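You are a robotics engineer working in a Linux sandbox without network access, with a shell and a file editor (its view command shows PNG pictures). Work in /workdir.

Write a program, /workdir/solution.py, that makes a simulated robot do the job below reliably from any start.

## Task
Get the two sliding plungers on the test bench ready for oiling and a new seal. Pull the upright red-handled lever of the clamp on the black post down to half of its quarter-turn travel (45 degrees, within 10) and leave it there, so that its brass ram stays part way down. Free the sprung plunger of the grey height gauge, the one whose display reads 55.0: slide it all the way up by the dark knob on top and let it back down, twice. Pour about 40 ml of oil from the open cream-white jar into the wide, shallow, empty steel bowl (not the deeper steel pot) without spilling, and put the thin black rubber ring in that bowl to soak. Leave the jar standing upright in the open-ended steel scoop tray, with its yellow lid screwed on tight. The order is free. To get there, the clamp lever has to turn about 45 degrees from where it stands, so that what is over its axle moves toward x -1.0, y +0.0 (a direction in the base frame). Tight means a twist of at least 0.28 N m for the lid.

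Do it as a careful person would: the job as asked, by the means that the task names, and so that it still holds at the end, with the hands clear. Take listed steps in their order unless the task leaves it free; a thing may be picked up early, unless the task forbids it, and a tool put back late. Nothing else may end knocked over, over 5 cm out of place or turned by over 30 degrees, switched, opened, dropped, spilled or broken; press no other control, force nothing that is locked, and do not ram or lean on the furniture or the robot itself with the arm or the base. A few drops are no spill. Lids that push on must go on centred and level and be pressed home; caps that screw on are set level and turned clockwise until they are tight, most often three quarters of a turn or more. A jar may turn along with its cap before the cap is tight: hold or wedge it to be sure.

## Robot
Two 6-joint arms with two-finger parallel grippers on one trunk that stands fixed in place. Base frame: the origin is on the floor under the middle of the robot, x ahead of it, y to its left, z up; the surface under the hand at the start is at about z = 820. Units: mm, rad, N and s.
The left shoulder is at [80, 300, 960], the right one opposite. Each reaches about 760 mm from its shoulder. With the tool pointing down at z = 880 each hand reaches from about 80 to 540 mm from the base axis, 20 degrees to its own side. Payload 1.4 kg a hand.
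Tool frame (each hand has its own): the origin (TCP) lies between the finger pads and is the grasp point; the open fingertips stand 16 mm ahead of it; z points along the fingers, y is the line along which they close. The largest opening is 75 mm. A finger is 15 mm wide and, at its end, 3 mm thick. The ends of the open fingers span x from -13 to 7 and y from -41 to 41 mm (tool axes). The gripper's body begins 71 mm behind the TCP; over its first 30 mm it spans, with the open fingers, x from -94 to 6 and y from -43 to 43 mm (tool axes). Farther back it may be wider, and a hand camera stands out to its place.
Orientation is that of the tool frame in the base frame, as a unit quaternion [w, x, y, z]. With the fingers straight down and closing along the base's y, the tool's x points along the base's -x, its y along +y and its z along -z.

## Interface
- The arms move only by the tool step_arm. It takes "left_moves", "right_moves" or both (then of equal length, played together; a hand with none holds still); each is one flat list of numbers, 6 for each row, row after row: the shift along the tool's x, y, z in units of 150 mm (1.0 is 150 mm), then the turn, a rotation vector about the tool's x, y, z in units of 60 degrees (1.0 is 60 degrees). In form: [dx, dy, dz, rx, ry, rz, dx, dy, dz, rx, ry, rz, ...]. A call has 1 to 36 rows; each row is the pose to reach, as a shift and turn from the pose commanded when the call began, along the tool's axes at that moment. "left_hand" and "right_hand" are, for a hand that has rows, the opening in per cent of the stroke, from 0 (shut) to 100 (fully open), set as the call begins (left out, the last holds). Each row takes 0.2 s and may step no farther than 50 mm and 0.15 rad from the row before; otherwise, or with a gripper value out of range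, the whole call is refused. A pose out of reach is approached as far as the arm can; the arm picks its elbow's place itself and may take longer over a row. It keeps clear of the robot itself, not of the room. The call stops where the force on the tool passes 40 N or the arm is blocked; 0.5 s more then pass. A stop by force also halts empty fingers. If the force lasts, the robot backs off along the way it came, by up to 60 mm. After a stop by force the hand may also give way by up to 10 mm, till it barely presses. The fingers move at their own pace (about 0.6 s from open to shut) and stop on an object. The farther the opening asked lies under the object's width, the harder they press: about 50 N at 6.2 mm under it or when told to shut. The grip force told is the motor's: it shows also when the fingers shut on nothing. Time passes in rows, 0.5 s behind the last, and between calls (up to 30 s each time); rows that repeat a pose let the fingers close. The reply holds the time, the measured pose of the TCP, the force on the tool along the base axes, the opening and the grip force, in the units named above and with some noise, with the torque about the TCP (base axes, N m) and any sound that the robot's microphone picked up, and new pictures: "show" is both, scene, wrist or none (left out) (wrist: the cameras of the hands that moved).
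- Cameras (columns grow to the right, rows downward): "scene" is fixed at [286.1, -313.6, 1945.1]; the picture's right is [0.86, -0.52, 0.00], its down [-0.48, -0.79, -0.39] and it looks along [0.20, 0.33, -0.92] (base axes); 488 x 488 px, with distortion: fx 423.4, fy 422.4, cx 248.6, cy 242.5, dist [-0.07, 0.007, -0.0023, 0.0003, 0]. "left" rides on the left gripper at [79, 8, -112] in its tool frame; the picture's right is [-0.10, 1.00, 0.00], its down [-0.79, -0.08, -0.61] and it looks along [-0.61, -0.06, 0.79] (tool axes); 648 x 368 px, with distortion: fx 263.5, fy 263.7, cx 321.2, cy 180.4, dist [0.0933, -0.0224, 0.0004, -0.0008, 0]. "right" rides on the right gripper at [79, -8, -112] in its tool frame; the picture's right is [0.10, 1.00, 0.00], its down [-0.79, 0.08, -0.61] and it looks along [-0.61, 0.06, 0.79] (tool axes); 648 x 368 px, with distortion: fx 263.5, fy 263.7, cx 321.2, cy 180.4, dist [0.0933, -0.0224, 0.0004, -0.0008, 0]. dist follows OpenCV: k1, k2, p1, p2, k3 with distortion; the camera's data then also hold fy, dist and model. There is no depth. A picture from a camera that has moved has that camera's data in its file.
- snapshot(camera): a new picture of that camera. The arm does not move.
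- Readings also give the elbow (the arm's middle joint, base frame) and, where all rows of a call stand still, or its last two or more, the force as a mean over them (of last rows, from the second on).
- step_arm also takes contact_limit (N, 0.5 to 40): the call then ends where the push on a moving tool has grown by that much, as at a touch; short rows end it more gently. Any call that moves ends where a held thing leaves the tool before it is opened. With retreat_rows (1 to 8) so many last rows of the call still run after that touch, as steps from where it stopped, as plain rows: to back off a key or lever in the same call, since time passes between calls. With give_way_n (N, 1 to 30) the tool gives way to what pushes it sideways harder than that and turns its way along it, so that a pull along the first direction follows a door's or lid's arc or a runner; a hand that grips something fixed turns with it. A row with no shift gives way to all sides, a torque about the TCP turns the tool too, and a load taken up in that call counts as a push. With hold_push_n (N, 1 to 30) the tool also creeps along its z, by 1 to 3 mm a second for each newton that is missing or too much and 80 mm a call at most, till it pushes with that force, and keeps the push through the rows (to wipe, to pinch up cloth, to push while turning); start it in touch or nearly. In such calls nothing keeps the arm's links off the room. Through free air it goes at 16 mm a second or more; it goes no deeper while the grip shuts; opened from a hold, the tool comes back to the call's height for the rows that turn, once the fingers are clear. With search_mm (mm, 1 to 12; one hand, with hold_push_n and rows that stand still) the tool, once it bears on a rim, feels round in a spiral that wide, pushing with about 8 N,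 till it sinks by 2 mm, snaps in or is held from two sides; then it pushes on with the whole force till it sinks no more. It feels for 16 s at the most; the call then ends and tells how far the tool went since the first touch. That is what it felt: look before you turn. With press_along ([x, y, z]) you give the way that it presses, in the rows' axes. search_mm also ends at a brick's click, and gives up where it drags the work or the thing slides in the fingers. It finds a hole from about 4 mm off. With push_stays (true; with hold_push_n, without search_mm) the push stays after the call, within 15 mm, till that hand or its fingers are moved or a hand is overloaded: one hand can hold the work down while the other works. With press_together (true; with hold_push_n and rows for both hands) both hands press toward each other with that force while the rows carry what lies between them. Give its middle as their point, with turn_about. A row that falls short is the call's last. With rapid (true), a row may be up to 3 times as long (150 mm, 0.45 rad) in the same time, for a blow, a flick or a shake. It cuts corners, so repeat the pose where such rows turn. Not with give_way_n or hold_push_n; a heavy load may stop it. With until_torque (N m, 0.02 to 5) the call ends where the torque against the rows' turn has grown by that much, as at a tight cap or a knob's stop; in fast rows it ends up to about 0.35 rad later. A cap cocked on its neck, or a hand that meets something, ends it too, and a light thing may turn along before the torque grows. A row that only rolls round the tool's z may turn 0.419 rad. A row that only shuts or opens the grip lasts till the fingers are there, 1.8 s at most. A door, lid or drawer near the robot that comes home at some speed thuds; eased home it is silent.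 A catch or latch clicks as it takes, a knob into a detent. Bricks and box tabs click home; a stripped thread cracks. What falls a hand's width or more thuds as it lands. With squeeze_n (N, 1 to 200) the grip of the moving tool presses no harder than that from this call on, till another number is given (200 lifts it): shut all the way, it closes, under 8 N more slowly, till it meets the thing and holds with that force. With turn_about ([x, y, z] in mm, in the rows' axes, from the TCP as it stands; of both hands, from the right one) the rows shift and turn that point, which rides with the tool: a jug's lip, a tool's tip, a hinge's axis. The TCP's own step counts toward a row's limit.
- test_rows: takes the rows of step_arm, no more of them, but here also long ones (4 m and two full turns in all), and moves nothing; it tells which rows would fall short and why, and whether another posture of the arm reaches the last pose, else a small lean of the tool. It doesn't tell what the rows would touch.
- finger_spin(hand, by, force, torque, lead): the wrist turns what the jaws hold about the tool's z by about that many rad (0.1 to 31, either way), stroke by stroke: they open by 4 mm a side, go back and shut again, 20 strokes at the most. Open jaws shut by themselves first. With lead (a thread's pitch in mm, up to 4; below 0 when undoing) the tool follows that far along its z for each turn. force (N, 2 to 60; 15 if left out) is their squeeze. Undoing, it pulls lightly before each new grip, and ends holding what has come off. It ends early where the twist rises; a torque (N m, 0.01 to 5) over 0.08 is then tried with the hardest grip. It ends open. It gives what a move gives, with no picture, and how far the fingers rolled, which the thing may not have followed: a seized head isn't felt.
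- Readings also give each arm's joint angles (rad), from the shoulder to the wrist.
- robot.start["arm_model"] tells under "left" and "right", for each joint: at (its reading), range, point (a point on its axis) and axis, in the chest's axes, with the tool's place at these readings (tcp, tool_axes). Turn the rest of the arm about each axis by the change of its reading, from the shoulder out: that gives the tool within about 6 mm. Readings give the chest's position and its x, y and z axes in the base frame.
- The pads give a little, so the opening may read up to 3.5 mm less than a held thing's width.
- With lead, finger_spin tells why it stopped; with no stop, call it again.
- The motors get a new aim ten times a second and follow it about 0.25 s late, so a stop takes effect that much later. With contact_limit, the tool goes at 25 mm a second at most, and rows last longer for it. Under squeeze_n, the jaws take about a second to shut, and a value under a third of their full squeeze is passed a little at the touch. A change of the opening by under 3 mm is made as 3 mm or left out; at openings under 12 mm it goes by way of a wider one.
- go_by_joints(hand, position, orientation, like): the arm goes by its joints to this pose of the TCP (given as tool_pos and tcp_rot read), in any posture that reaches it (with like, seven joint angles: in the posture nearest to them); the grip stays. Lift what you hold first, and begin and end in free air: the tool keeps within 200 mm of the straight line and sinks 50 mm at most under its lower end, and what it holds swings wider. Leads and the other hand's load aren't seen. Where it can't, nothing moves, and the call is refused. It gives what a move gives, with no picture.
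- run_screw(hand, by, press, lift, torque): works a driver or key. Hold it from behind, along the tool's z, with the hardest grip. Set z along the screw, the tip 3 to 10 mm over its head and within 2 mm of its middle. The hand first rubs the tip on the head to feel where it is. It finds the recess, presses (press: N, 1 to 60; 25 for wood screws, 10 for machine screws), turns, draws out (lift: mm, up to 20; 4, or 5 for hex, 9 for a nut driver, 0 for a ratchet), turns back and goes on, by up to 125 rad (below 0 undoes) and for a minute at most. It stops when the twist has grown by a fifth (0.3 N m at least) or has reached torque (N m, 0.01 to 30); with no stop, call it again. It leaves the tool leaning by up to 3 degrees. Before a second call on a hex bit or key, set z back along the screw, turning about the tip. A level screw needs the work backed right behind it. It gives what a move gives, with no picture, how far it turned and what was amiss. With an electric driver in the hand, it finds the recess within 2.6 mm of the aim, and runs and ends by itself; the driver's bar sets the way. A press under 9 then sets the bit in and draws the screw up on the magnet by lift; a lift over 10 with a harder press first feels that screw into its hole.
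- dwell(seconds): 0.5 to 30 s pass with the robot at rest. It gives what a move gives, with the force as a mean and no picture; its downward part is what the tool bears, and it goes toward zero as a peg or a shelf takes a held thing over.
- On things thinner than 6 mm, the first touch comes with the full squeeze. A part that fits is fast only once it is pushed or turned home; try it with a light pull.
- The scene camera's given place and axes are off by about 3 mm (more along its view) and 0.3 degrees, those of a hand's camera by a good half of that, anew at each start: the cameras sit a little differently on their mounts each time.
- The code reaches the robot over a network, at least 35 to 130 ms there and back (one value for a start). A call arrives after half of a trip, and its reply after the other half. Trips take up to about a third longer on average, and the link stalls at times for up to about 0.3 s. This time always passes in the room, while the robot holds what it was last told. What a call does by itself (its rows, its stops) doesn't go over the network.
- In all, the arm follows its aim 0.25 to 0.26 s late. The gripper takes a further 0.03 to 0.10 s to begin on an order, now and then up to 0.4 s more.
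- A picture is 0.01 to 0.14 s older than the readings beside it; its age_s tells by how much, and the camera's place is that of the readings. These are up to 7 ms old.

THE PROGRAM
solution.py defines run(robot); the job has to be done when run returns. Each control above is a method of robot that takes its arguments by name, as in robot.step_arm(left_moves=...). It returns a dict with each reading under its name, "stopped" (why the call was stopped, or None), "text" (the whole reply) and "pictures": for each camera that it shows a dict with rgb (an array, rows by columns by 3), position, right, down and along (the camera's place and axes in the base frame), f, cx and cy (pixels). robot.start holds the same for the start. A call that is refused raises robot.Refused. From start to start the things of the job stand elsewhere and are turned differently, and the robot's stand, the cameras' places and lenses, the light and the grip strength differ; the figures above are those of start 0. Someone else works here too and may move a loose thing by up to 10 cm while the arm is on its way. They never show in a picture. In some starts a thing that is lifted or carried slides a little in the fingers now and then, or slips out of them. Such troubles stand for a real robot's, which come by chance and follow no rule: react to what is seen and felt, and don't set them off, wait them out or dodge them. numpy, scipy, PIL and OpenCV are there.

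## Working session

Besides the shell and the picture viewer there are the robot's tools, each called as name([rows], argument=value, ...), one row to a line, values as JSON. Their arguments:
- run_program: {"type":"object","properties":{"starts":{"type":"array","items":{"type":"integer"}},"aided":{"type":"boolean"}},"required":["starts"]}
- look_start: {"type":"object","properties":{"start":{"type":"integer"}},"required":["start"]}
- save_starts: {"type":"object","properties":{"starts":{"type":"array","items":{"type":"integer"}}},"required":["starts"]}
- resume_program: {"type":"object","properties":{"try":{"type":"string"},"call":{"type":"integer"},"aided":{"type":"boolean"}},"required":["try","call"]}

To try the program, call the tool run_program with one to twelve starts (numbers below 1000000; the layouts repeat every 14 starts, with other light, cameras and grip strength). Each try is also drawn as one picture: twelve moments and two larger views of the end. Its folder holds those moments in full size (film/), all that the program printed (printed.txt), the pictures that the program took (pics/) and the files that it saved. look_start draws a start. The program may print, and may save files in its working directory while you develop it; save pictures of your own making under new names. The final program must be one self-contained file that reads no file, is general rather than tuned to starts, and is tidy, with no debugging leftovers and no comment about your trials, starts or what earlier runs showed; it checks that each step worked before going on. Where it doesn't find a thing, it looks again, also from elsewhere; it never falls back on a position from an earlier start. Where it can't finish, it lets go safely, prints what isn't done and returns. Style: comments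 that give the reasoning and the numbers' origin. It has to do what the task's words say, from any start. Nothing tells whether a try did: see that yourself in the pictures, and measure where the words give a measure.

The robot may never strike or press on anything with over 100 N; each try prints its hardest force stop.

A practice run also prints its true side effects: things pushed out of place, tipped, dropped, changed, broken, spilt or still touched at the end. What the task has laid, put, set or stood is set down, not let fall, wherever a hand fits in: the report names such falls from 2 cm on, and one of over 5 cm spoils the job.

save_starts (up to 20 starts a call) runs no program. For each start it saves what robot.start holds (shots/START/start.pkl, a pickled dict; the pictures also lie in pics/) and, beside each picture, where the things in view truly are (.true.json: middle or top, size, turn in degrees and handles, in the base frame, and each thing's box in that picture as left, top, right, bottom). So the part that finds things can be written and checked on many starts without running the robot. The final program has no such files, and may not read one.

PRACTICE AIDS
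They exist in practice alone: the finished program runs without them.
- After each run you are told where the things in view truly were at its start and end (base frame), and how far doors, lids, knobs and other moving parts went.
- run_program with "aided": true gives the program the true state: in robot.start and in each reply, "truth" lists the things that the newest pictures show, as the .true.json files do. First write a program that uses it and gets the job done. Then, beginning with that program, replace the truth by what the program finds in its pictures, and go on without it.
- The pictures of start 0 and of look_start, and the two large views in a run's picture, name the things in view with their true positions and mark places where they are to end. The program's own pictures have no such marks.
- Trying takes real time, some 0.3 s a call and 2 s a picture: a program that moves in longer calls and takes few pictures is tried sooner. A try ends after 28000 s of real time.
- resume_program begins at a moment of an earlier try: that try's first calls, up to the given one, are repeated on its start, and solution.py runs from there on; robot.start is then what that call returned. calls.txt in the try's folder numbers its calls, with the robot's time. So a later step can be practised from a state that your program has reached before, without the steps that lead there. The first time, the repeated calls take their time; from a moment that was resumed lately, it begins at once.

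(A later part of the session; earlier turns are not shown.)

run_program(starts=[113,114,115,116,117,118,119,120,121,122,124,125])

```text
start 113: the program ran to its end; ended at 440 s after 282 calls; force stops 0; side effects: none; picture: runs/035_start113/film.png
truly, at the start (base frame, mm): clamp lever middle [688.0, -208.0, 1068.0], turned to 0.0 degrees (shut 0.0, open 90.0); gauge lifting knob middle [670.0, 110.0, 1030.0], slid to -0.0 (shut 0.0, open 40.0); rubber o-ring middle [321.0, -14.0, 822.0], turned -121.0 degrees; weigh bowl top [421.0, -158.0, 824.0], turned -96.0 degrees; assembly oil jar middle [431.0, -16.0, 864.0], turned -23.0 degrees; weighing bowl middle [421.0, -158.0, 848.0], turned -96.0 degrees; steel scoop tray top [431.0, 359.0, 822.0], turned 106.0 degrees; steel scoop tray middle [433.0, 334.0, 855.0], turned 106.0 degrees; lid middle [390.0, 80.0, 827.0], turned -180.0 degrees; dust cap middle [628.0, 386.0, 889.0], turned -180.0 degrees; capped sample valve middle [628.0, 386.0, 862.0], turned -180.0 degrees; water pot middle [650.0, -330.0, 865.0], turned 180.0 degrees; tally button middle [650.0, 242.0, 880.0], slid to -0.0 (shut 0.0, open 4.0); tally zero button middle [650.0, 215.0, 880.0], slid to -0.0 (shut 0.0, open 4.0); dust cap middle [628.0, 434.0, 889.0], turned -180.0 degrees; capped sample valve middle [628.0, 434.0, 862.0], turned -180.0 degrees
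truly, at the end (base frame, mm): clamp lever middle [642.0, -208.0, 1048.0], turned to 45.6 degrees (shut 0.0, open 90.0); gauge lifting knob middle [670.0, 110.0, 1030.0], slid to -0.0 (shut 0.0, open 40.0); weigh bowl top [421.0, -158.0, 824.0], turned -96.0 degrees; assembly oil jar middle [433.0, 359.0, 866.0], turned -156.0 degrees; weighing bowl middle [421.0, -158.0, 848.0], turned -96.0 degrees; lid middle [433.0, 359.0, 906.0], turned 178.0 degrees; steel scoop tray middle [433.0, 334.0, 855.0], turned 106.0 degrees; dust cap middle [628.0, 434.0, 889.0], turned -180.0 degrees; dust cap middle [628.0, 386.0, 889.0], turned -180.0 degrees; dust cap middle [628.0, 482.0, 889.0], turned -180.0 degrees; capped sample valve middle [628.0, 434.0, 862.0], turned -180.0 degrees; capped sample valve middle [628.0, 386.0, 862.0], turned -180.0 degrees; sponge middle [630.0, -445.0, 836.0]; capped sample valve middle [628.0, 482.0, 862.0], turned -180.0 degrees; water pot middle [650.0, -330.0, 865.0], turned 180.0 degrees
truly, parts that move: clamp lever turns from 0 (shut) to 90 (open) degrees: 0 at the start, 0 to 45.6 on the way, 45.6 at the end; gauge lifting knob slides from 0 (shut) to 40 (open) mm: -0 at the start, -0 to 40 on the way, -0 at the end; tally button slides from 0 (shut) to 4 (open) mm: -0 at the start, -0 to -0 on the way, -0 at the end; tally zero button slides from 0 (shut) to 4 (open) mm: -0 at the start, -0 to -0 on the way, -0 at the end; clamp ram slides from 0 (shut) to 33 (open) mm: 0 at the start, 0 to 16.7 on the way, 16.7 at the end; sprung seal head slides from 0 (shut) to 5 (open) mm: -0 at the start, -0 to -0 on the way, -0 at the end; tester power switch turns from 0 (shut) to 60 (open) degrees: 0 at the start, 0 to 0 on the way,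 0 at the end; test button slides from 0 (shut) to 4 (open) mm: -0 at the start, -0 to -0 on the way, -0 at the end
poured 40 ml of 87
the lever stands at 47 degrees
all done

start 114: the program ran to its end; ended at 470 s after 326 calls; force stops 0; side effects: none; picture: runs/035_start114/film.png
truly, at the start (base frame, mm): clamp lever middle [688.0, -258.0, 1068.0], turned to 0.0 degrees (shut 0.0, open 90.0); gauge lifting knob middle [670.0, 60.0, 1030.0], slid to -0.0 (shut 0.0, open 40.0); rubber o-ring middle [288.0, -158.0, 822.0], turned 100.0 degrees; weigh bowl top [425.0, -175.0, 824.0], turned 166.0 degrees; assembly oil jar middle [503.0, -40.0, 864.0], turned 101.0 degrees; weighing bowl middle [425.0, -175.0, 848.0], turned 166.0 degrees; steel scoop tray top [454.0, 217.0, 822.0], turned 73.0 degrees; steel scoop tray middle [442.0, 195.0, 855.0], turned 73.0 degrees; water pot middle [650.0, -380.0, 865.0], turned 180.0 degrees; lid middle [390.0, 30.0, 827.0], turned -180.0 degrees; clamp ram middle [660.0, -230.0, 982.0], slid to 0.0 (shut 0.0, open 33.0); marker cap middle [623.0, -110.0, 830.0], turned -10.0 degrees; sponge middle [630.0, -495.0, 836.0]; dust cap middle [628.0, 336.0, 889.0], turned -180.0 degrees; capped sample valve middle [628.0, 336.0, 862.0], turned -180.0 degrees; dust cap middle [628.0, 384.0, 889.0], turned -180.0 degrees
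truly, at the end (base frame, mm): clamp lever middle [644.0, -258.0, 1051.0], turned to 42.8 degrees (shut 0.0, open 90.0); gauge lifting knob middle [670.0, 60.0, 1030.0], slid to -0.0 (shut 0.0, open 40.0); weigh bowl top [425.0, -175.0, 824.0], turned 165.0 degrees; assembly oil jar middle [450.0, 216.0, 866.0], turned -29.0 degrees; weighing bowl middle [425.0, -175.0, 848.0], turned 165.0 degrees; lid middle [450.0, 216.0, 906.0], turned 177.0 degrees; steel scoop tray middle [442.0, 195.0, 855.0], turned 73.0 degrees; dust cap middle [628.0, 432.0, 889.0], turned -180.0 degrees; dust cap middle [628.0, 384.0, 889.0], turned -180.0 degrees; dust cap middle [628.0, 336.0, 889.0], turned -180.0 degrees; capped sample valve middle [628.0, 432.0, 862.0], turned -180.0 degrees; capped sample valve middle [628.0, 384.0, 862.0], turned -180.0 degrees; capped sample valve middle [628.0, 336.0, 862.0], turned -180.0 degrees; sponge middle [630.0, -495.0, 836.0]; water pot middle [650.0, -380.0, 865.0], turned 180.0 degrees; pass tray middle [625.0, 550.0, 840.0], turned -180.0 degrees
truly, parts that move: clamp lever turns from 0 (shut) to 90 (open) degrees: 0 at the start, 0 to 42.8 on the way, 42.8 at the end; gauge lifting knob slides from 0 (shut) to 40 (open) mm: -0 at the start, -0 to 40 on the way, -0 at the end; clamp ram slides from 0 (shut) to 33 (open) mm: 0 at the start, 0 to 15.7 on the way, 15.7 at the end; tally button slides from 0 (shut) to 4 (open) mm: -0 at the start, -0 to -0 on the way, -0 at the end; tally zero button slides from 0 (shut) to 4 (open) mm: -0 at the start, -0 to -0 on the way, -0 at the end; sprung seal head slides from 0 (shut) to 5 (open) mm: -0 at the start, -0 to -0 on the way, -0 at the end; tester power switch turns from 0 (shut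) to 60 (open) degrees: 0 at the start, 0 to 0 on the way, 0 at the end; test button slides from 0 (shut) to 4 (open) mm: -0 at the start, -0 to -0 on the way, -0 at the end
poured 41 ml of 99
the lever stands at 43 degrees
all done

start 115: the program ran to its end; ended at 421 s after 290 calls; force stops 0; side effects: none; picture: runs/035_start115/film.png
truly, at the start (base frame, mm): clamp lever middle [688.0, -208.0, 1068.0], turned to 0.0 degrees (shut 0.0, open 90.0); gauge lifting knob middle [670.0, 110.0, 1030.0], slid to -0.0 (shut 0.0, open 40.0); rubber o-ring middle [436.0, -69.0, 822.0], turned -89.0 degrees; weigh bowl top [493.0, -239.0, 824.0], turned -8.0 degrees; assembly oil jar middle [513.0, 56.0, 864.0], turned 69.0 degrees; weighing bowl middle [493.0, -239.0, 848.0], turned -8.0 degrees; steel scoop tray top [438.0, 261.0, 822.0], turned 26.0 degrees; steel scoop tray middle [414.0, 255.0, 855.0], turned 26.0 degrees; lid middle [390.0, 80.0, 827.0], turned -180.0 degrees; dust cap middle [628.0, 386.0, 889.0], turned -180.0 degrees; capped sample valve middle [628.0, 386.0, 862.0], turned -180.0 degrees; water pot middle [650.0, -330.0, 865.0], turned 180.0 degrees; tally button middle [650.0, 242.0, 880.0], slid to -0.0 (shut 0.0, open 4.0); dust cap middle [628.0, 434.0, 889.0], turned -180.0 degrees; tally zero button middle [650.0, 215.0, 880.0], slid to -0.0 (shut 0.0, open 4.0); capped sample valve middle [628.0, 434.0, 862.0], turned -180.0 degrees
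truly, at the end (base frame, mm): clamp lever middle [641.0, -208.0, 1047.0], turned to 46.8 degrees (shut 0.0, open 90.0); gauge lifting knob middle [670.0, 110.0, 1030.0], slid to -0.0 (shut 0.0, open 40.0); weigh bowl top [493.0, -239.0, 824.0], turned -8.0 degrees; assembly oil jar middle [437.0, 263.0, 866.0], turned -94.0 degrees; weighing bowl middle [493.0, -239.0, 848.0], turned -8.0 degrees; lid middle [437.0, 263.0, 906.0], turned 163.0 degrees; steel scoop tray middle [414.0, 255.0, 855.0], turned 26.0 degrees; dust cap middle [628.0, 434.0, 889.0], turned -180.0 degrees; dust cap middle [628.0, 386.0, 889.0], turned -180.0 degrees; capped sample valve middle [628.0, 434.0, 862.0], turned -180.0 degrees; capped sample valve middle [628.0, 386.0, 862.0], turned -180.0 degrees; capped sample valve middle [628.0, 482.0, 862.0], turned -180.0 degrees; sponge middle [630.0, -445.0, 836.0]; water pot middle [650.0, -330.0, 865.0], turned 180.0 degrees
truly, parts that move: clamp lever turns from 0 (shut) to 90 (open) degrees: 0 at the start, 0 to 46.8 on the way, 46.8 at the end; gauge lifting knob slides from 0 (shut) to 40 (open) mm: -0 at the start, -0 to 40 on the way, -0 at the end; tally button slides from 0 (shut) to 4 (open) mm: -0 at the start, -0 to -0 on the way, -0 at the end; tally zero button slides from 0 (shut) to 4 (open) mm: -0 at the start, -0 to -0 on the way, -0 at the end; clamp ram slides from 0 (shut) to 33 (open) mm: 0 at the start, 0 to 17.2 on the way, 17.2 at the end; sprung seal head slides from 0 (shut) to 5 (open) mm: -0 at the start, -0 to -0 on the way, -0 at the end; test button slides from 0 (shut) to 4 (open) mm: -0 at the start, -0 to -0 on the way, -0 at the end; tester power switch turns from 0 (shut) to 60 (open) degrees: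 0 at the start, 0 to 0 on the way, 0 at the end
poured 37 ml of 122
the lever stands at 48 degrees
all done

start 116: the program ran to its end; ended at 596 s after 424 calls; force stops 0; side effects: none; picture: runs/035_start116/film.png
truly, at the start (base frame, mm): clamp lever middle [688.0, -208.0, 1068.0], turned to 0.0 degrees (shut 0.0, open 90.0); gauge lifting knob middle [670.0, 110.0, 1030.0], slid to -0.0 (shut 0.0, open 40.0); rubber o-ring middle [381.0, -86.0, 822.0], turned -162.0 degrees; weigh bowl top [502.0, -93.0, 824.0], turned 143.0 degrees; assembly oil jar middle [502.0, 113.0, 864.0], turned 91.0 degrees; weighing bowl middle [502.0, -93.0, 848.0], turned 143.0 degrees; steel scoop tray top [381.0, 271.0, 822.0], turned -90.0 degrees; steel scoop tray middle [386.0, 295.0, 855.0], turned -90.0 degrees; lid middle [390.0, 80.0, 827.0], turned -180.0 degrees; dust cap middle [628.0, 386.0, 889.0], turned -180.0 degrees; capped sample valve middle [628.0, 386.0, 862.0], turned -180.0 degrees; water pot middle [650.0, -330.0, 865.0], turned 180.0 degrees; tally button middle [650.0, 242.0, 880.0], slid to -0.0 (shut 0.0, open 4.0); dust cap middle [628.0, 434.0, 889.0], turned -180.0 degrees; capped sample valve middle [628.0, 434.0, 862.0], turned -180.0 degrees; tally zero button middle [650.0, 215.0, 880.0], slid to -0.0 (shut 0.0, open 4.0)
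truly, at the end (base frame, mm): clamp lever middle [645.0, -208.0, 1052.0], turned to 41.4 degrees (shut 0.0, open 90.0); gauge lifting knob middle [670.0, 110.0, 1030.0], slid to -0.0 (shut 0.0, open 40.0); weigh bowl top [502.0, -93.0, 824.0], turned 143.0 degrees; assembly oil jar middle [383.0, 275.0, 866.0], turned -84.0 degrees; weighing bowl middle [502.0, -93.0, 848.0], turned 143.0 degrees; lid middle [383.0, 275.0, 906.0], turned 164.0 degrees; steel scoop tray middle [386.0, 295.0, 855.0], turned -90.0 degrees; dust cap middle [628.0, 434.0, 889.0], turned -180.0 degrees; dust cap middle [628.0, 386.0, 889.0], turned -180.0 degrees; dust cap middle [628.0, 482.0, 889.0], turned -180.0 degrees; capped sample valve middle [628.0, 434.0, 862.0], turned -180.0 degrees; capped sample valve middle [628.0, 386.0, 862.0], turned -180.0 degrees; capped sample valve middle [628.0, 482.0, 862.0], turned -180.0 degrees; sponge middle [630.0, -445.0, 836.0]; water pot middle [650.0, -330.0, 865.0], turned 180.0 degrees
truly, parts that move: clamp lever turns from 0 (shut) to 90 (open) degrees: 0 at the start, 0 to 41.4 on the way, 41.4 at the end; gauge lifting knob slides from 0 (shut) to 40 (open) mm: -0 at the start, -0 to 40 on the way, -0 at the end; tally button slides from 0 (shut) to 4 (open) mm: -0 at the start, -0 to -0 on the way, -0 at the end; tally zero button slides from 0 (shut) to 4 (open) mm: -0 at the start, -0 to -0 on the way, -0 at the end; clamp ram slides from 0 (shut) to 33 (open) mm: 0 at the start, 0 to 15.2 on the way, 15.2 at the end; sprung seal head slides from 0 (shut) to 5 (open) mm: -0 at the start, -0 to -0 on the way, -0 at the end; test button slides from 0 (shut) to 4 (open) mm: -0 at the start, -0 to -0 on the way, -0 at the end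; tester power switch turns from 0 (shut) to 60 (open) degrees: 0 at the start, 0 to 0 on the way, 0 at the end
trouble: the jar has slid in the fingers
trouble: the jar has slid in the fingers
poured 40 ml of 108
the lever stands at 42 degrees
all done

start 117: the program ran to its end; ended at 474 s after 331 calls; force stops 0; side effects: none; picture: runs/035_start117/film.png
truly, at the start (base frame, mm): clamp lever middle [688.0, -258.0, 1068.0], turned to 0.0 degrees (shut 0.0, open 90.0); gauge lifting knob middle [670.0, 60.0, 1030.0], slid to -0.0 (shut 0.0, open 40.0); rubber o-ring middle [331.0, -148.0, 822.0], turned -34.0 degrees; weigh bowl top [512.0, -209.0, 824.0], turned 14.0 degrees; assembly oil jar middle [485.0, -18.0, 864.0], turned -29.0 degrees; weighing bowl middle [512.0, -209.0, 848.0], turned 14.0 degrees; steel scoop tray top [389.0, 240.0, 822.0], turned -64.0 degrees; steel scoop tray middle [383.0, 264.0, 855.0], turned -64.0 degrees; capped sample valve middle [628.0, 384.0, 862.0], turned -180.0 degrees; dust cap middle [628.0, 432.0, 889.0], turned -180.0 degrees; capped sample valve middle [628.0, 432.0, 862.0], turned -180.0 degrees; water pot middle [650.0, -380.0, 865.0], turned 180.0 degrees; tally button middle [650.0, 192.0, 880.0], slid to -0.0 (shut 0.0, open 4.0); lid middle [390.0, 30.0, 827.0], turned -180.0 degrees; sample valve middle [672.0, 288.0, 862.0], turned -180.0 degrees; sample valve middle [672.0, 336.0, 862.0], turned -180.0 degrees
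truly, at the end (base frame, mm): clamp lever middle [644.0, -258.0, 1051.0], turned to 42.5 degrees (shut 0.0, open 90.0); gauge lifting knob middle [670.0, 60.0, 1030.0], slid to -0.0 (shut 0.0, open 40.0); weigh bowl top [512.0, -209.0, 824.0], turned 14.0 degrees; assembly oil jar middle [388.0, 243.0, 866.0], turned -165.0 degrees; weighing bowl middle [512.0, -209.0, 848.0], turned 14.0 degrees; lid middle [388.0, 243.0, 906.0], turned 166.0 degrees; steel scoop tray middle [383.0, 264.0, 855.0], turned -64.0 degrees; capped sample valve middle [628.0, 432.0, 862.0], turned -180.0 degrees; capped sample valve middle [628.0, 384.0, 862.0], turned -180.0 degrees; capped sample valve middle [628.0, 336.0, 862.0], turned -180.0 degrees; sponge middle [630.0, -495.0, 836.0]; water pot middle [650.0, -380.0, 865.0], turned 180.0 degrees; pass tray middle [625.0, 550.0, 840.0], turned -180.0 degrees; passed valve middle [632.0, 529.0, 831.0], turned -91.0 degrees
truly, parts that move: clamp lever turns from 0 (shut) to 90 (open) degrees: 0 at the start, 0 to 42.5 on the way, 42.5 at the end; gauge lifting knob slides from 0 (shut) to 40 (open) mm: -0 at the start, -0 to 40 on the way, -0 at the end; tally button slides from 0 (shut) to 4 (open) mm: -0 at the start, -0 to -0 on the way, -0 at the end; clamp ram slides from 0 (shut) to 33 (open) mm: 0 at the start, 0 to 15.6 on the way, 15.6 at the end; tally zero button slides from 0 (shut) to 4 (open) mm: -0 at the start, -0 to -0 on the way, -0 at the end; sprung seal head slides from 0 (shut) to 5 (open) mm: -0 at the start, -0 to -0 on the way, -0 at the end; test button slides from 0 (shut) to 4 (open) mm: -0 at the start, -0 to -0 on the way, -0 at the end; tester power switch turns from 0 (shut) to 60 (open) degrees: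 0 at the start, 0 to 0 on the way, 0 at the end
poured 40 ml of 101
the lever stands at 44 degrees
all done

start 118: the program ran to its end; ended at 488 s after 327 calls; force stops 0; side effects: none; picture: runs/035_start118/film.png
truly, at the start (base frame, mm): clamp lever middle [688.0, -258.0, 1068.0], turned to 0.0 degrees (shut 0.0, open 90.0); gauge lifting knob middle [670.0, 60.0, 1030.0], slid to -0.0 (shut 0.0, open 40.0); rubber o-ring middle [380.0, -113.0, 822.0], turned -170.0 degrees; weigh bowl top [397.0, -247.0, 824.0], turned -153.0 degrees; assembly oil jar middle [463.0, -60.0, 864.0], turned 4.0 degrees; weighing bowl middle [397.0, -247.0, 848.0], turned -153.0 degrees; steel scoop tray top [436.0, 248.0, 822.0], turned 53.0 degrees; steel scoop tray middle [417.0, 232.0, 855.0], turned 53.0 degrees; dust cap middle [628.0, 336.0, 889.0], turned -180.0 degrees; capped sample valve middle [628.0, 336.0, 862.0], turned -180.0 degrees; dust cap middle [628.0, 432.0, 889.0], turned -180.0 degrees; water pot middle [650.0, -380.0, 865.0], turned 180.0 degrees; capped sample valve middle [628.0, 432.0, 862.0], turned -180.0 degrees; tally button middle [650.0, 192.0, 880.0], slid to -0.0 (shut 0.0, open 4.0); sample valve middle [672.0, 288.0, 862.0], turned -180.0 degrees; lid middle [390.0, 30.0, 827.0], turned -180.0 degrees
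truly, at the end (base frame, mm): clamp lever middle [642.0, -258.0, 1049.0], turned to 45.1 degrees (shut 0.0, open 90.0); gauge lifting knob middle [670.0, 60.0, 1030.0], slid to -0.0 (shut 0.0, open 40.0); rubber o-ring middle [392.0, -250.0, 826.0], turned 115.0 degrees; weigh bowl top [397.0, -247.0, 824.0], turned -153.0 degrees; assembly oil jar middle [433.0, 249.0, 866.0], turned -126.0 degrees; weighing bowl middle [397.0, -247.0, 848.0], turned -153.0 degrees; lid middle [433.0, 249.0, 906.0], turned -179.0 degrees; steel scoop tray middle [417.0, 232.0, 855.0], turned 53.0 degrees; dust cap middle [628.0, 432.0, 889.0], turned -180.0 degrees; dust cap middle [628.0, 384.0, 889.0], turned -180.0 degrees; dust cap middle [628.0, 336.0, 889.0], turned -180.0 degrees; capped sample valve middle [628.0, 432.0, 862.0], turned -180.0 degrees; capped sample valve middle [628.0, 384.0, 862.0], turned -180.0 degrees; capped sample valve middle [628.0, 336.0, 862.0], turned -180.0 degrees; sponge middle [630.0, -495.0, 836.0]; water pot middle [650.0, -380.0, 865.0], turned 180.0 degrees
truly, parts that move: clamp lever turns from 0 (shut) to 90 (open) degrees: 0 at the start, 0 to 45.1 on the way, 45.1 at the end; gauge lifting knob slides from 0 (shut) to 40 (open) mm: -0 at the start, -0 to 40 on the way, -0 at the end; tally button slides from 0 (shut) to 4 (open) mm: -0 at the start, -0 to -0 on the way, -0 at the end; clamp ram slides from 0 (shut) to 33 (open) mm: 0 at the start, 0 to 16.5 on the way, 16.5 at the end; tally zero button slides from 0 (shut) to 4 (open) mm: -0 at the start, -0 to -0 on the way, -0 at the end; sprung seal head slides from 0 (shut) to 5 (open) mm: -0 at the start, -0 to -0 on the way, -0 at the end; tester power switch turns from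 0 (shut) to 60 (open) degrees: 0 at the start, 0 to 0 on the way, 0 at the end; test button slides from 0 (shut) to 4 (open) mm: -0 at the start, -0 to -0 on the way, -0 at the end
poured 37 ml of 104
the lever stands at 47 degrees
all done

start 119: the program ran to its end; ended at 524 s after 367 calls; force stops 0; side effects: none; picture: runs/035_start119/film.png
truly, at the start (base frame, mm): clamp lever middle [688.0, -208.0, 1068.0], turned to 0.0 degrees (shut 0.0, open 90.0); gauge lifting knob middle [670.0, 110.0, 1030.0], slid to -0.0 (shut 0.0, open 40.0); rubber o-ring middle [304.0, -89.0, 822.0], turned 153.0 degrees; weigh bowl top [462.0, -121.0, 824.0], turned -54.0 degrees; assembly oil jar middle [519.0, 50.0, 864.0], turned -132.0 degrees; weighing bowl middle [462.0, -121.0, 848.0], turned -54.0 degrees; steel scoop tray top [395.0, 268.0, 822.0], turned 76.0 degrees; steel scoop tray middle [384.0, 246.0, 855.0], turned 76.0 degrees; lid middle [390.0, 80.0, 827.0], turned -180.0 degrees; dust cap middle [628.0, 386.0, 889.0], turned -180.0 degrees; water pot middle [650.0, -330.0, 865.0], turned 180.0 degrees; tally button middle [650.0, 242.0, 880.0], slid to -0.0 (shut 0.0, open 4.0); dust cap middle [628.0, 434.0, 889.0], turned -180.0 degrees; tally zero button middle [650.0, 215.0, 880.0], slid to -0.0 (shut 0.0, open 4.0); capped sample valve middle [628.0, 434.0, 862.0], turned -180.0 degrees; sponge middle [630.0, -445.0, 836.0]
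truly, at the end (base frame, mm): clamp lever middle [640.0, -208.0, 1047.0], turned to 47.0 degrees (shut 0.0, open 90.0); gauge lifting knob middle [670.0, 110.0, 1030.0], slid to -0.0 (shut 0.0, open 40.0); weigh bowl top [462.0, -121.0, 824.0], turned -54.0 degrees; assembly oil jar middle [394.0, 266.0, 866.0], turned 35.0 degrees; weighing bowl middle [462.0, -121.0, 848.0], turned -54.0 degrees; lid middle [394.0, 266.0, 906.0], turned 151.0 degrees; steel scoop tray middle [384.0, 246.0, 855.0], turned 76.0 degrees; dust cap middle [628.0, 434.0, 889.0], turned -180.0 degrees; dust cap middle [628.0, 386.0, 889.0], turned -180.0 degrees; dust cap middle [628.0, 482.0, 889.0], turned -180.0 degrees; capped sample valve middle [628.0, 434.0, 862.0], turned -180.0 degrees; capped sample valve middle [628.0, 386.0, 862.0], turned -180.0 degrees; capped sample valve middle [628.0, 482.0, 862.0], turned -180.0 degrees; sponge middle [630.0, -445.0, 836.0]; water pot middle [650.0, -330.0, 865.0], turned 180.0 degrees
truly, parts that move: clamp lever turns from 0 (shut) to 90 (open) degrees: 0 at the start, 0 to 47 on the way, 47 at the end; gauge lifting knob slides from 0 (shut) to 40 (open) mm: -0 at the start, -0 to 40 on the way, -0 at the end; tally button slides from 0 (shut) to 4 (open) mm: -0 at the start, -0 to -0 on the way, -0 at the end; tally zero button slides from 0 (shut) to 4 (open) mm: -0 at the start, -0 to -0 on the way, -0 at the end; clamp ram slides from 0 (shut) to 33 (open) mm: 0 at the start, 0 to 17.3 on the way, 17.3 at the end; sprung seal head slides from 0 (shut) to 5 (open) mm: -0 at the start, -0 to -0 on the way, -0 at the end; test button slides from 0 (shut) to 4 (open) mm: -0 at the start, -0 to -0 on the way, -0 at the end; tester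 power switch turns from 0 (shut) to 60 (open) degrees: 0 at the start, 0 to 0 on the way, 0 at the end
trouble: the jar has slid in the fingers
poured 47 ml of 94
the lever stands at 48 degrees
all done

start 120: the program ran to its end; ended at 504 s after 337 calls; force stops 0; side effects: none; picture: runs/035_start120/film.png
truly, at the start (base frame, mm): clamp lever middle [688.0, -258.0, 1068.0], turned to 0.0 degrees (shut 0.0, open 90.0); gauge lifting knob middle [670.0, 60.0, 1030.0], slid to -0.0 (shut 0.0, open 40.0); rubber o-ring middle [399.0, -202.0, 822.0], turned -176.0 degrees; weigh bowl top [511.0, -170.0, 824.0], turned -107.0 degrees; assembly oil jar middle [482.0, -13.0, 864.0], turned 71.0 degrees; weighing bowl middle [511.0, -170.0, 848.0], turned -107.0 degrees; steel scoop tray top [495.0, 309.0, 822.0], turned 15.0 degrees; steel scoop tray middle [471.0, 308.0, 855.0], turned 15.0 degrees; dust cap middle [628.0, 336.0, 889.0], turned -180.0 degrees; capped sample valve middle [628.0, 336.0, 862.0], turned -180.0 degrees; dust cap middle [628.0, 384.0, 889.0], turned -180.0 degrees; capped sample valve middle [628.0, 384.0, 862.0], turned -180.0 degrees; water pot middle [650.0, -380.0, 865.0], turned 180.0 degrees; dust cap middle [628.0, 432.0, 889.0], turned -180.0 degrees; capped sample valve middle [628.0, 432.0, 862.0], turned -180.0 degrees; lid middle [390.0, 30.0, 827.0], turned -180.0 degrees
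truly, at the end (base frame, mm): clamp lever middle [643.0, -258.0, 1050.0], turned to 44.0 degrees (shut 0.0, open 90.0); gauge lifting knob middle [670.0, 60.0, 1030.0], slid to -0.0 (shut 0.0, open 40.0); weigh bowl top [511.0, -170.0, 824.0], turned -107.0 degrees; assembly oil jar middle [494.0, 310.0, 866.0], turned -118.0 degrees; weighing bowl middle [511.0, -170.0, 848.0], turned -107.0 degrees; lid middle [494.0, 310.0, 906.0], turned 130.0 degrees; steel scoop tray middle [471.0, 308.0, 855.0], turned 15.0 degrees; dust cap middle [628.0, 432.0, 889.0], turned -180.0 degrees; dust cap middle [628.0, 384.0, 889.0], turned -180.0 degrees; dust cap middle [628.0, 336.0, 889.0], turned -180.0 degrees; capped sample valve middle [628.0, 432.0, 862.0], turned -180.0 degrees; capped sample valve middle [628.0, 384.0, 862.0], turned -180.0 degrees; capped sample valve middle [628.0, 336.0, 862.0], turned -180.0 degrees; sponge middle [630.0, -495.0, 836.0]; water pot middle [650.0, -380.0, 865.0], turned 180.0 degrees; pass tray middle [625.0, 550.0, 840.0], turned -180.0 degrees
truly, parts that move: clamp lever turns from 0 (shut) to 90 (open) degrees: 0 at the start, 0 to 44 on the way, 44 at the end; gauge lifting knob slides from 0 (shut) to 40 (open) mm: -0 at the start, -0 to 40 on the way, -0 at the end; tally button slides from 0 (shut) to 4 (open) mm: -0 at the start, -0 to -0 on the way, -0 at the end; tally zero button slides from 0 (shut) to 4 (open) mm: -0 at the start, -0 to -0 on the way, -0 at the end; clamp ram slides from 0 (shut) to 33 (open) mm: 0 at the start, 0 to 16.1 on the way, 16.1 at the end; sprung seal head slides from 0 (shut) to 5 (open) mm: -0 at the start, -0 to -0 on the way, -0 at the end; test button slides from 0 (shut) to 4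 (open) mm: -0 at the start, -0 to -0 on the way, -0 at the end; tester power switch turns from 0 (shut) to 60 (open) degrees: 0 at the start, 0 to 0 on the way, 0 at the end
poured 39 ml of 92
the lever stands at 44 degrees
all done

start 121: the program ran to its end; ended at 470 s after 322 calls; force stops 0; side effects: none; picture: runs/035_start121/film.png
truly, at the start (base frame, mm): clamp lever middle [688.0, -258.0, 1068.0], turned to 0.0 degrees (shut 0.0, open 90.0); gauge lifting knob middle [670.0, 60.0, 1030.0], slid to -0.0 (shut 0.0, open 40.0); rubber o-ring middle [300.0, -41.0, 822.0], turned -124.0 degrees; weigh bowl top [419.0, -183.0, 824.0], turned 42.0 degrees; assembly oil jar middle [495.0, 9.0, 864.0], turned 90.0 degrees; weighing bowl middle [419.0, -183.0, 848.0], turned 42.0 degrees; steel scoop tray top [426.0, 193.0, 822.0], turned 95.0 degrees; steel scoop tray middle [423.0, 168.0, 855.0], turned 95.0 degrees; dust cap middle [628.0, 384.0, 889.0], turned -180.0 degrees; capped sample valve middle [628.0, 384.0, 862.0], turned -180.0 degrees; dust cap middle [628.0, 432.0, 889.0], turned -180.0 degrees; capped sample valve middle [628.0, 432.0, 862.0], turned -180.0 degrees; water pot middle [650.0, -380.0, 865.0], turned 180.0 degrees; tally button middle [650.0, 192.0, 880.0], slid to -0.0 (shut 0.0, open 4.0); lid middle [390.0, 30.0, 827.0], turned -180.0 degrees; sample valve middle [672.0, 288.0, 862.0], turned -180.0 degrees
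truly, at the end (base frame, mm): clamp lever middle [641.0, -258.0, 1047.0], turned to 46.9 degrees (shut 0.0, open 90.0); gauge lifting knob middle [670.0, 60.0, 1030.0], slid to -0.0 (shut 0.0, open 40.0); rubber o-ring middle [416.0, -185.0, 826.0], turned -143.0 degrees; weigh bowl top [419.0, -183.0, 824.0], turned 42.0 degrees; assembly oil jar middle [423.0, 189.0, 866.0], turned -60.0 degrees; weighing bowl middle [419.0, -183.0, 848.0], turned 42.0 degrees; lid middle [423.0, 189.0, 906.0], turned 172.0 degrees; steel scoop tray middle [423.0, 168.0, 855.0], turned 95.0 degrees; dust cap middle [628.0, 432.0, 889.0], turned -180.0 degrees; dust cap middle [628.0, 384.0, 889.0], turned -180.0 degrees; dust cap middle [628.0, 336.0, 889.0], turned -180.0 degrees; capped sample valve middle [628.0, 432.0, 862.0], turned -180.0 degrees; capped sample valve middle [628.0, 384.0, 862.0], turned -180.0 degrees; capped sample valve middle [628.0, 336.0, 862.0], turned -180.0 degrees; sponge middle [630.0, -495.0, 836.0]; water pot middle [650.0, -380.0, 865.0], turned 180.0 degrees
truly, parts that move: clamp lever turns from 0 (shut) to 90 (open) degrees: 0 at the start, 0 to 46.9 on the way, 46.9 at the end; gauge lifting knob slides from 0 (shut) to 40 (open) mm: -0 at the start, -0 to 40 on the way, -0 at the end; tally button slides from 0 (shut) to 4 (open) mm: -0 at the start, -0 to -0 on the way, -0 at the end; tally zero button slides from 0 (shut) to 4 (open) mm: -0 at the start, -0 to -0 on the way, -0 at the end; clamp ram slides from 0 (shut) to 33 (open) mm: 0 at the start, 0 to 17.2 on the way, 17.2 at the end; sprung seal head slides from 0 (shut) to 5 (open) mm: -0 at the start, -0 to -0 on the way, -0 at the end; tester power switch turns from 0 (shut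) to 60 (open) degrees: 0 at the start, 0 to 0 on the way, 0 at the end; test button slides from 0 (shut) to 4 (open) mm: -0 at the start, -0 to -0 on the way, -0 at the end
poured 39 ml of 102
the lever stands at 48 degrees
all done

start 122: the program ran to its end; ended at 413 s after 281 calls; force stops 0; side effects: none; picture: runs/035_start122/film.png
truly, at the start (base frame, mm): clamp lever middle [638.0, -258.0, 1068.0], turned to 0.0 degrees (shut 0.0, open 90.0); gauge lifting knob middle [620.0, 60.0, 1030.0], slid to -0.0 (shut 0.0, open 40.0); rubber o-ring middle [350.0, -151.0, 822.0], turned 2.0 degrees; weigh bowl top [453.0, -181.0, 824.0], turned 95.0 degrees; assembly oil jar middle [448.0, 10.0, 864.0], turned 35.0 degrees; weighing bowl middle [453.0, -181.0, 848.0], turned 95.0 degrees; steel scoop tray top [416.0, 228.0, 822.0], turned -144.0 degrees; steel scoop tray middle [438.0, 238.0, 855.0], turned -144.0 degrees; water pot middle [600.0, -380.0, 865.0], turned 180.0 degrees; dust cap middle [578.0, 432.0, 889.0], turned -180.0 degrees; capped sample valve middle [578.0, 432.0, 862.0], turned -180.0 degrees; sample valve middle [622.0, 288.0, 862.0], turned -180.0 degrees; tally button middle [600.0, 192.0, 880.0], slid to -0.0 (shut 0.0, open 4.0); sample valve middle [622.0, 384.0, 862.0], turned -180.0 degrees; tally zero button middle [600.0, 165.0, 880.0], slid to -0.0 (shut 0.0, open 4.0); clamp ram middle [610.0, -230.0, 982.0], slid to 0.0 (shut 0.0, open 33.0)
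truly, at the end (base frame, mm): clamp lever middle [591.0, -258.0, 1048.0], turned to 46.6 degrees (shut 0.0, open 90.0); gauge lifting knob middle [620.0, 60.0, 1030.0], slid to -0.0 (shut 0.0, open 40.0); weigh bowl top [453.0, -181.0, 824.0], turned 95.0 degrees; assembly oil jar middle [418.0, 230.0, 866.0], turned -129.0 degrees; weighing bowl middle [453.0, -181.0, 848.0], turned 95.0 degrees; lid middle [418.0, 230.0, 906.0], turned 168.0 degrees; steel scoop tray middle [438.0, 238.0, 855.0], turned -144.0 degrees; dust cap middle [578.0, 432.0, 889.0], turned -180.0 degrees; dust cap middle [578.0, 384.0, 889.0], turned -180.0 degrees; dust cap middle [578.0, 336.0, 889.0], turned -180.0 degrees; capped sample valve middle [578.0, 432.0, 862.0], turned -180.0 degrees; capped sample valve middle [578.0, 384.0, 862.0], turned -180.0 degrees; capped sample valve middle [578.0, 336.0, 862.0], turned -180.0 degrees; sponge middle [580.0, -495.0, 836.0]; water pot middle [600.0, -380.0, 865.0], turned 180.0 degrees; pass tray middle [575.0, 550.0, 840.0], turned -180.0 degrees
truly, parts that move: clamp lever turns from 0 (shut) to 90 (open) degrees: 0 at the start, 0 to 46.6 on the way, 46.6 at the end; gauge lifting knob slides from 0 (shut) to 40 (open) mm: -0 at the start, -0 to 40 on the way, -0 at the end; tally button slides from 0 (shut) to 4 (open) mm: -0 at the start, -0 to -0 on the way, -0 at the end; tally zero button slides from 0 (shut) to 4 (open) mm: -0 at the start, -0 to -0 on the way, -0 at the end; clamp ram slides from 0 (shut) to 33 (open) mm: 0 at the start, 0 to 17.1 on the way, 17.1 at the end; sprung seal head slides from 0 (shut) to 5 (open) mm: -0 at the start, -0 to -0 on the way, -0 at the end; test button slides from 0 (shut) to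 4 (open) mm: -0 at the start, -0 to -0 on the way, -0 at the end; tester power switch turns from 0 (shut) to 60 (open) degrees: 0 at the start, 0 to 0 on the way, 0 at the end
poured 41 ml of 99
the lever stands at 48 degrees
all done

start 124: the program ran to its end; ended at 501 s after 348 calls; force stops 0; side effects: none; picture: runs/035_start124/film.png
truly, at the start (base frame, mm): clamp lever middle [688.0, -258.0, 1068.0], turned to 0.0 degrees (shut 0.0, open 90.0); gauge lifting knob middle [670.0, 60.0, 1030.0], slid to -0.0 (shut 0.0, open 40.0); rubber o-ring middle [385.0, -212.0, 822.0], turned -37.0 degrees; weigh bowl top [503.0, -203.0, 824.0], turned 20.0 degrees; assembly oil jar middle [453.0, -46.0, 864.0], turned 92.0 degrees; weighing bowl middle [503.0, -203.0, 848.0], turned 20.0 degrees; steel scoop tray top [353.0, 206.0, 822.0], turned 151.0 degrees; steel scoop tray middle [372.0, 190.0, 855.0], turned 151.0 degrees; dust cap middle [628.0, 336.0, 889.0], turned -180.0 degrees; dust cap middle [628.0, 384.0, 889.0], turned -180.0 degrees; capped sample valve middle [628.0, 384.0, 862.0], turned -180.0 degrees; water pot middle [650.0, -380.0, 865.0], turned 180.0 degrees; dust cap middle [628.0, 432.0, 889.0], turned -180.0 degrees; capped sample valve middle [628.0, 432.0, 862.0], turned -180.0 degrees; lid middle [390.0, 30.0, 827.0], turned -180.0 degrees; tally button middle [650.0, 192.0, 880.0], slid to -0.0 (shut 0.0, open 4.0)
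truly, at the end (base frame, mm): clamp lever middle [641.0, -258.0, 1048.0], turned to 46.1 degrees (shut 0.0, open 90.0); gauge lifting knob middle [670.0, 60.0, 1030.0], slid to -0.0 (shut 0.0, open 40.0); weigh bowl top [503.0, -203.0, 824.0], turned 20.0 degrees; assembly oil jar middle [355.0, 201.0, 866.0], turned -50.0 degrees; weighing bowl middle [503.0, -203.0, 848.0], turned 20.0 degrees; lid middle [355.0, 201.0, 906.0], turned 171.0 degrees; steel scoop tray middle [372.0, 190.0, 855.0], turned 151.0 degrees; dust cap middle [628.0, 432.0, 889.0], turned -180.0 degrees; dust cap middle [628.0, 384.0, 889.0], turned -180.0 degrees; dust cap middle [628.0, 336.0, 889.0], turned -180.0 degrees; capped sample valve middle [628.0, 432.0, 862.0], turned -180.0 degrees; capped sample valve middle [628.0, 384.0, 862.0], turned -180.0 degrees; capped sample valve middle [628.0, 336.0, 862.0], turned -180.0 degrees; sponge middle [630.0, -495.0, 836.0]; water pot middle [650.0, -380.0, 865.0], turned 180.0 degrees; pass tray middle [625.0, 550.0, 840.0], turned -180.0 degrees
truly, parts that move: clamp lever turns from 0 (shut) to 90 (open) degrees: 0 at the start, 0 to 46.1 on the way, 46.1 at the end; gauge lifting knob slides from 0 (shut) to 40 (open) mm: -0 at the start, -0 to 40 on the way, -0 at the end; tally button slides from 0 (shut) to 4 (open) mm: -0 at the start, -0 to -0 on the way, -0 at the end; clamp ram slides from 0 (shut) to 33 (open) mm: 0 at the start, 0 to 16.9 on the way, 16.9 at the end; tally zero button slides from 0 (shut) to 4 (open) mm: -0 at the start, -0 to -0 on the way, -0 at the end; sprung seal head slides from 0 (shut) to 5 (open) mm: -0 at the start, -0 to -0 on the way, -0 at the end; test button slides from 0 (shut) to 4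 (open) mm: -0 at the start, -0 to -0 on the way, -0 at the end; tester power switch turns from 0 (shut) to 60 (open) degrees: 0 at the start, 0 to 0 on the way, 0 at the end
poured 38 ml of 105
trouble: the tray is not where it was
the lever stands at 48 degrees
all done

start 125: the program ran to its end; ended at 512 s after 355 calls; force stops 0; side effects: none; picture: runs/035_start125/film.png
truly, at the start (base frame, mm): clamp lever middle [688.0, -258.0, 1068.0], turned to 0.0 degrees (shut 0.0, open 90.0); gauge lifting knob middle [670.0, 60.0, 1030.0], slid to -0.0 (shut 0.0, open 40.0); rubber o-ring middle [487.0, -155.0, 822.0], turned -163.0 degrees; weigh bowl top [365.0, -199.0, 824.0], turned 49.0 degrees; assembly oil jar middle [503.0, -18.0, 864.0], turned 69.0 degrees; weighing bowl middle [365.0, -199.0, 848.0], turned 49.0 degrees; steel scoop tray top [484.0, 190.0, 822.0], turned 12.0 degrees; steel scoop tray middle [459.0, 190.0, 855.0], turned 12.0 degrees; dust cap middle [628.0, 384.0, 889.0], turned -180.0 degrees; capped sample valve middle [628.0, 384.0, 862.0], turned -180.0 degrees; water pot middle [650.0, -380.0, 865.0], turned 180.0 degrees; dust cap middle [628.0, 432.0, 889.0], turned -180.0 degrees; capped sample valve middle [628.0, 432.0, 862.0], turned -180.0 degrees; tally button middle [650.0, 192.0, 880.0], slid to -0.0 (shut 0.0, open 4.0); lid middle [390.0, 30.0, 827.0], turned -180.0 degrees; sample valve middle [672.0, 288.0, 862.0], turned -180.0 degrees
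truly, at the end (base frame, mm): clamp lever middle [641.0, -258.0, 1048.0], turned to 46.0 degrees (shut 0.0, open 90.0); gauge lifting knob middle [670.0, 60.0, 1030.0], slid to -0.0 (shut 0.0, open 40.0); weigh bowl top [365.0, -199.0, 824.0], turned 49.0 degrees; assembly oil jar middle [483.0, 193.0, 866.0], turned -68.0 degrees; weighing bowl middle [365.0, -199.0, 848.0], turned 49.0 degrees; lid middle [483.0, 193.0, 906.0], turned 175.0 degrees; steel scoop tray middle [459.0, 190.0, 855.0], turned 12.0 degrees; dust cap middle [628.0, 432.0, 889.0], turned -180.0 degrees; dust cap middle [628.0, 384.0, 889.0], turned -180.0 degrees; dust cap middle [628.0, 336.0, 889.0], turned -180.0 degrees; capped sample valve middle [628.0, 432.0, 862.0], turned -180.0 degrees; capped sample valve middle [628.0, 384.0, 862.0], turned -180.0 degrees; capped sample valve middle [628.0, 336.0, 862.0], turned -180.0 degrees; sponge middle [630.0, -495.0, 836.0]; water pot middle [650.0, -380.0, 865.0], turned 180.0 degrees; pass tray middle [625.0, 550.0, 840.0], turned -180.0 degrees
truly, parts that move: clamp lever turns from 0 (shut) to 90 (open) degrees: 0 at the start, 0 to 46 on the way, 46 at the end; gauge lifting knob slides from 0 (shut) to 40 (open) mm: -0 at the start, -0 to 40 on the way, -0 at the end; tally button slides from 0 (shut) to 4 (open) mm: -0 at the start, -0 to -0 on the way, -0 at the end; clamp ram slides from 0 (shut) to 33 (open) mm: 0 at the start, 0 to 16.9 on the way, 16.9 at the end; tally zero button slides from 0 (shut) to 4 (open) mm: -0 at the start, -0 to -0 on the way, -0 at the end; sprung seal head slides from 0 (shut) to 5 (open) mm: -0 at the start, -0 to -0 on the way, -0 at the end; test button slides from 0 (shut) to 4 (open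) mm: -0 at the start, -0 to -0 on the way, -0 at the end; tester power switch turns from 0 (shut) to 60 (open) degrees: 0 at the start, 0 to 0 on the way, 0 at the end
poured 42 ml of 120
the lever stands at 46 degrees
all done
```

```bash
cd /workdir; cat /tmp/tile.py; cat /tmp/tp.py; python3 /tmp/tile.py 'runs/035_*' v/035_ends.png; ls runs/035_start119 runs/035_start119/film; ls runs/035_start119/pics | wc -l
```

```text
import glob, sys, json, os
import numpy as np
from PIL import Image, ImageDraw
runs = sorted(glob.glob(sys.argv[1]))
W=420
out = Image.new('RGB',(W*4,W*((len(runs)+3)//4)))
for i,r in enumerate(runs):
    im = Image.open(sorted(glob.glob(r+'/film/*.png'))[-1]).convert('RGB')
    w,h = im.size
    # the scene view is a square in the middle
    s = min(w,h)
    c = im.crop(((w-s)//2+ s*0.15,s*0.2,(w+s)//2-s*0.1,s*0.95-0*s)).resize((W,W),Image.LANCZOS)
    ImageDraw.Draw(c).text((5,5),r[-7:],fill=(255,255,0))
    out.paste(c,((i%4)*W,(i//4)*W))
out.save(sys.argv[2])
import sys, glob
from PIL import Image, ImageDraw
run, out, cols = sys.argv[1], sys.argv[2], int(sys.argv[3])
ims=[]
for n in sys.argv[4:]:
    f=glob.glob(f'{run}/pics/{int(n):03d}_*.png')[0]
    im=Image.open(f).convert('RGB'); 
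    if im.size[1]>400: im=im.resize((368,368))
    ImageDraw.Draw(im).text((5,5),f.split('/')[-1],fill=(255,0,255)); ims.append(im)
W,H=648,368
M=Image.new('RGB',(W*cols,H*((len(ims)+cols-1)//cols)))
for i,im in enumerate(ims): M.paste(im,((i%cols)*W,(i//cols)*H))
M.save(out)
runs/035_start119:
calls.txt
film
film.png
pics
printed.txt
solution.py

runs/035_start119/film:
00_0s.png
01_25s.png
02_52s.png
03_88s.png
04_115s.png
05_145s.png
06_187s.png
07_232s.png
08_292s.png
09_357s.png
10_443s.png
11_524s.png
238
```

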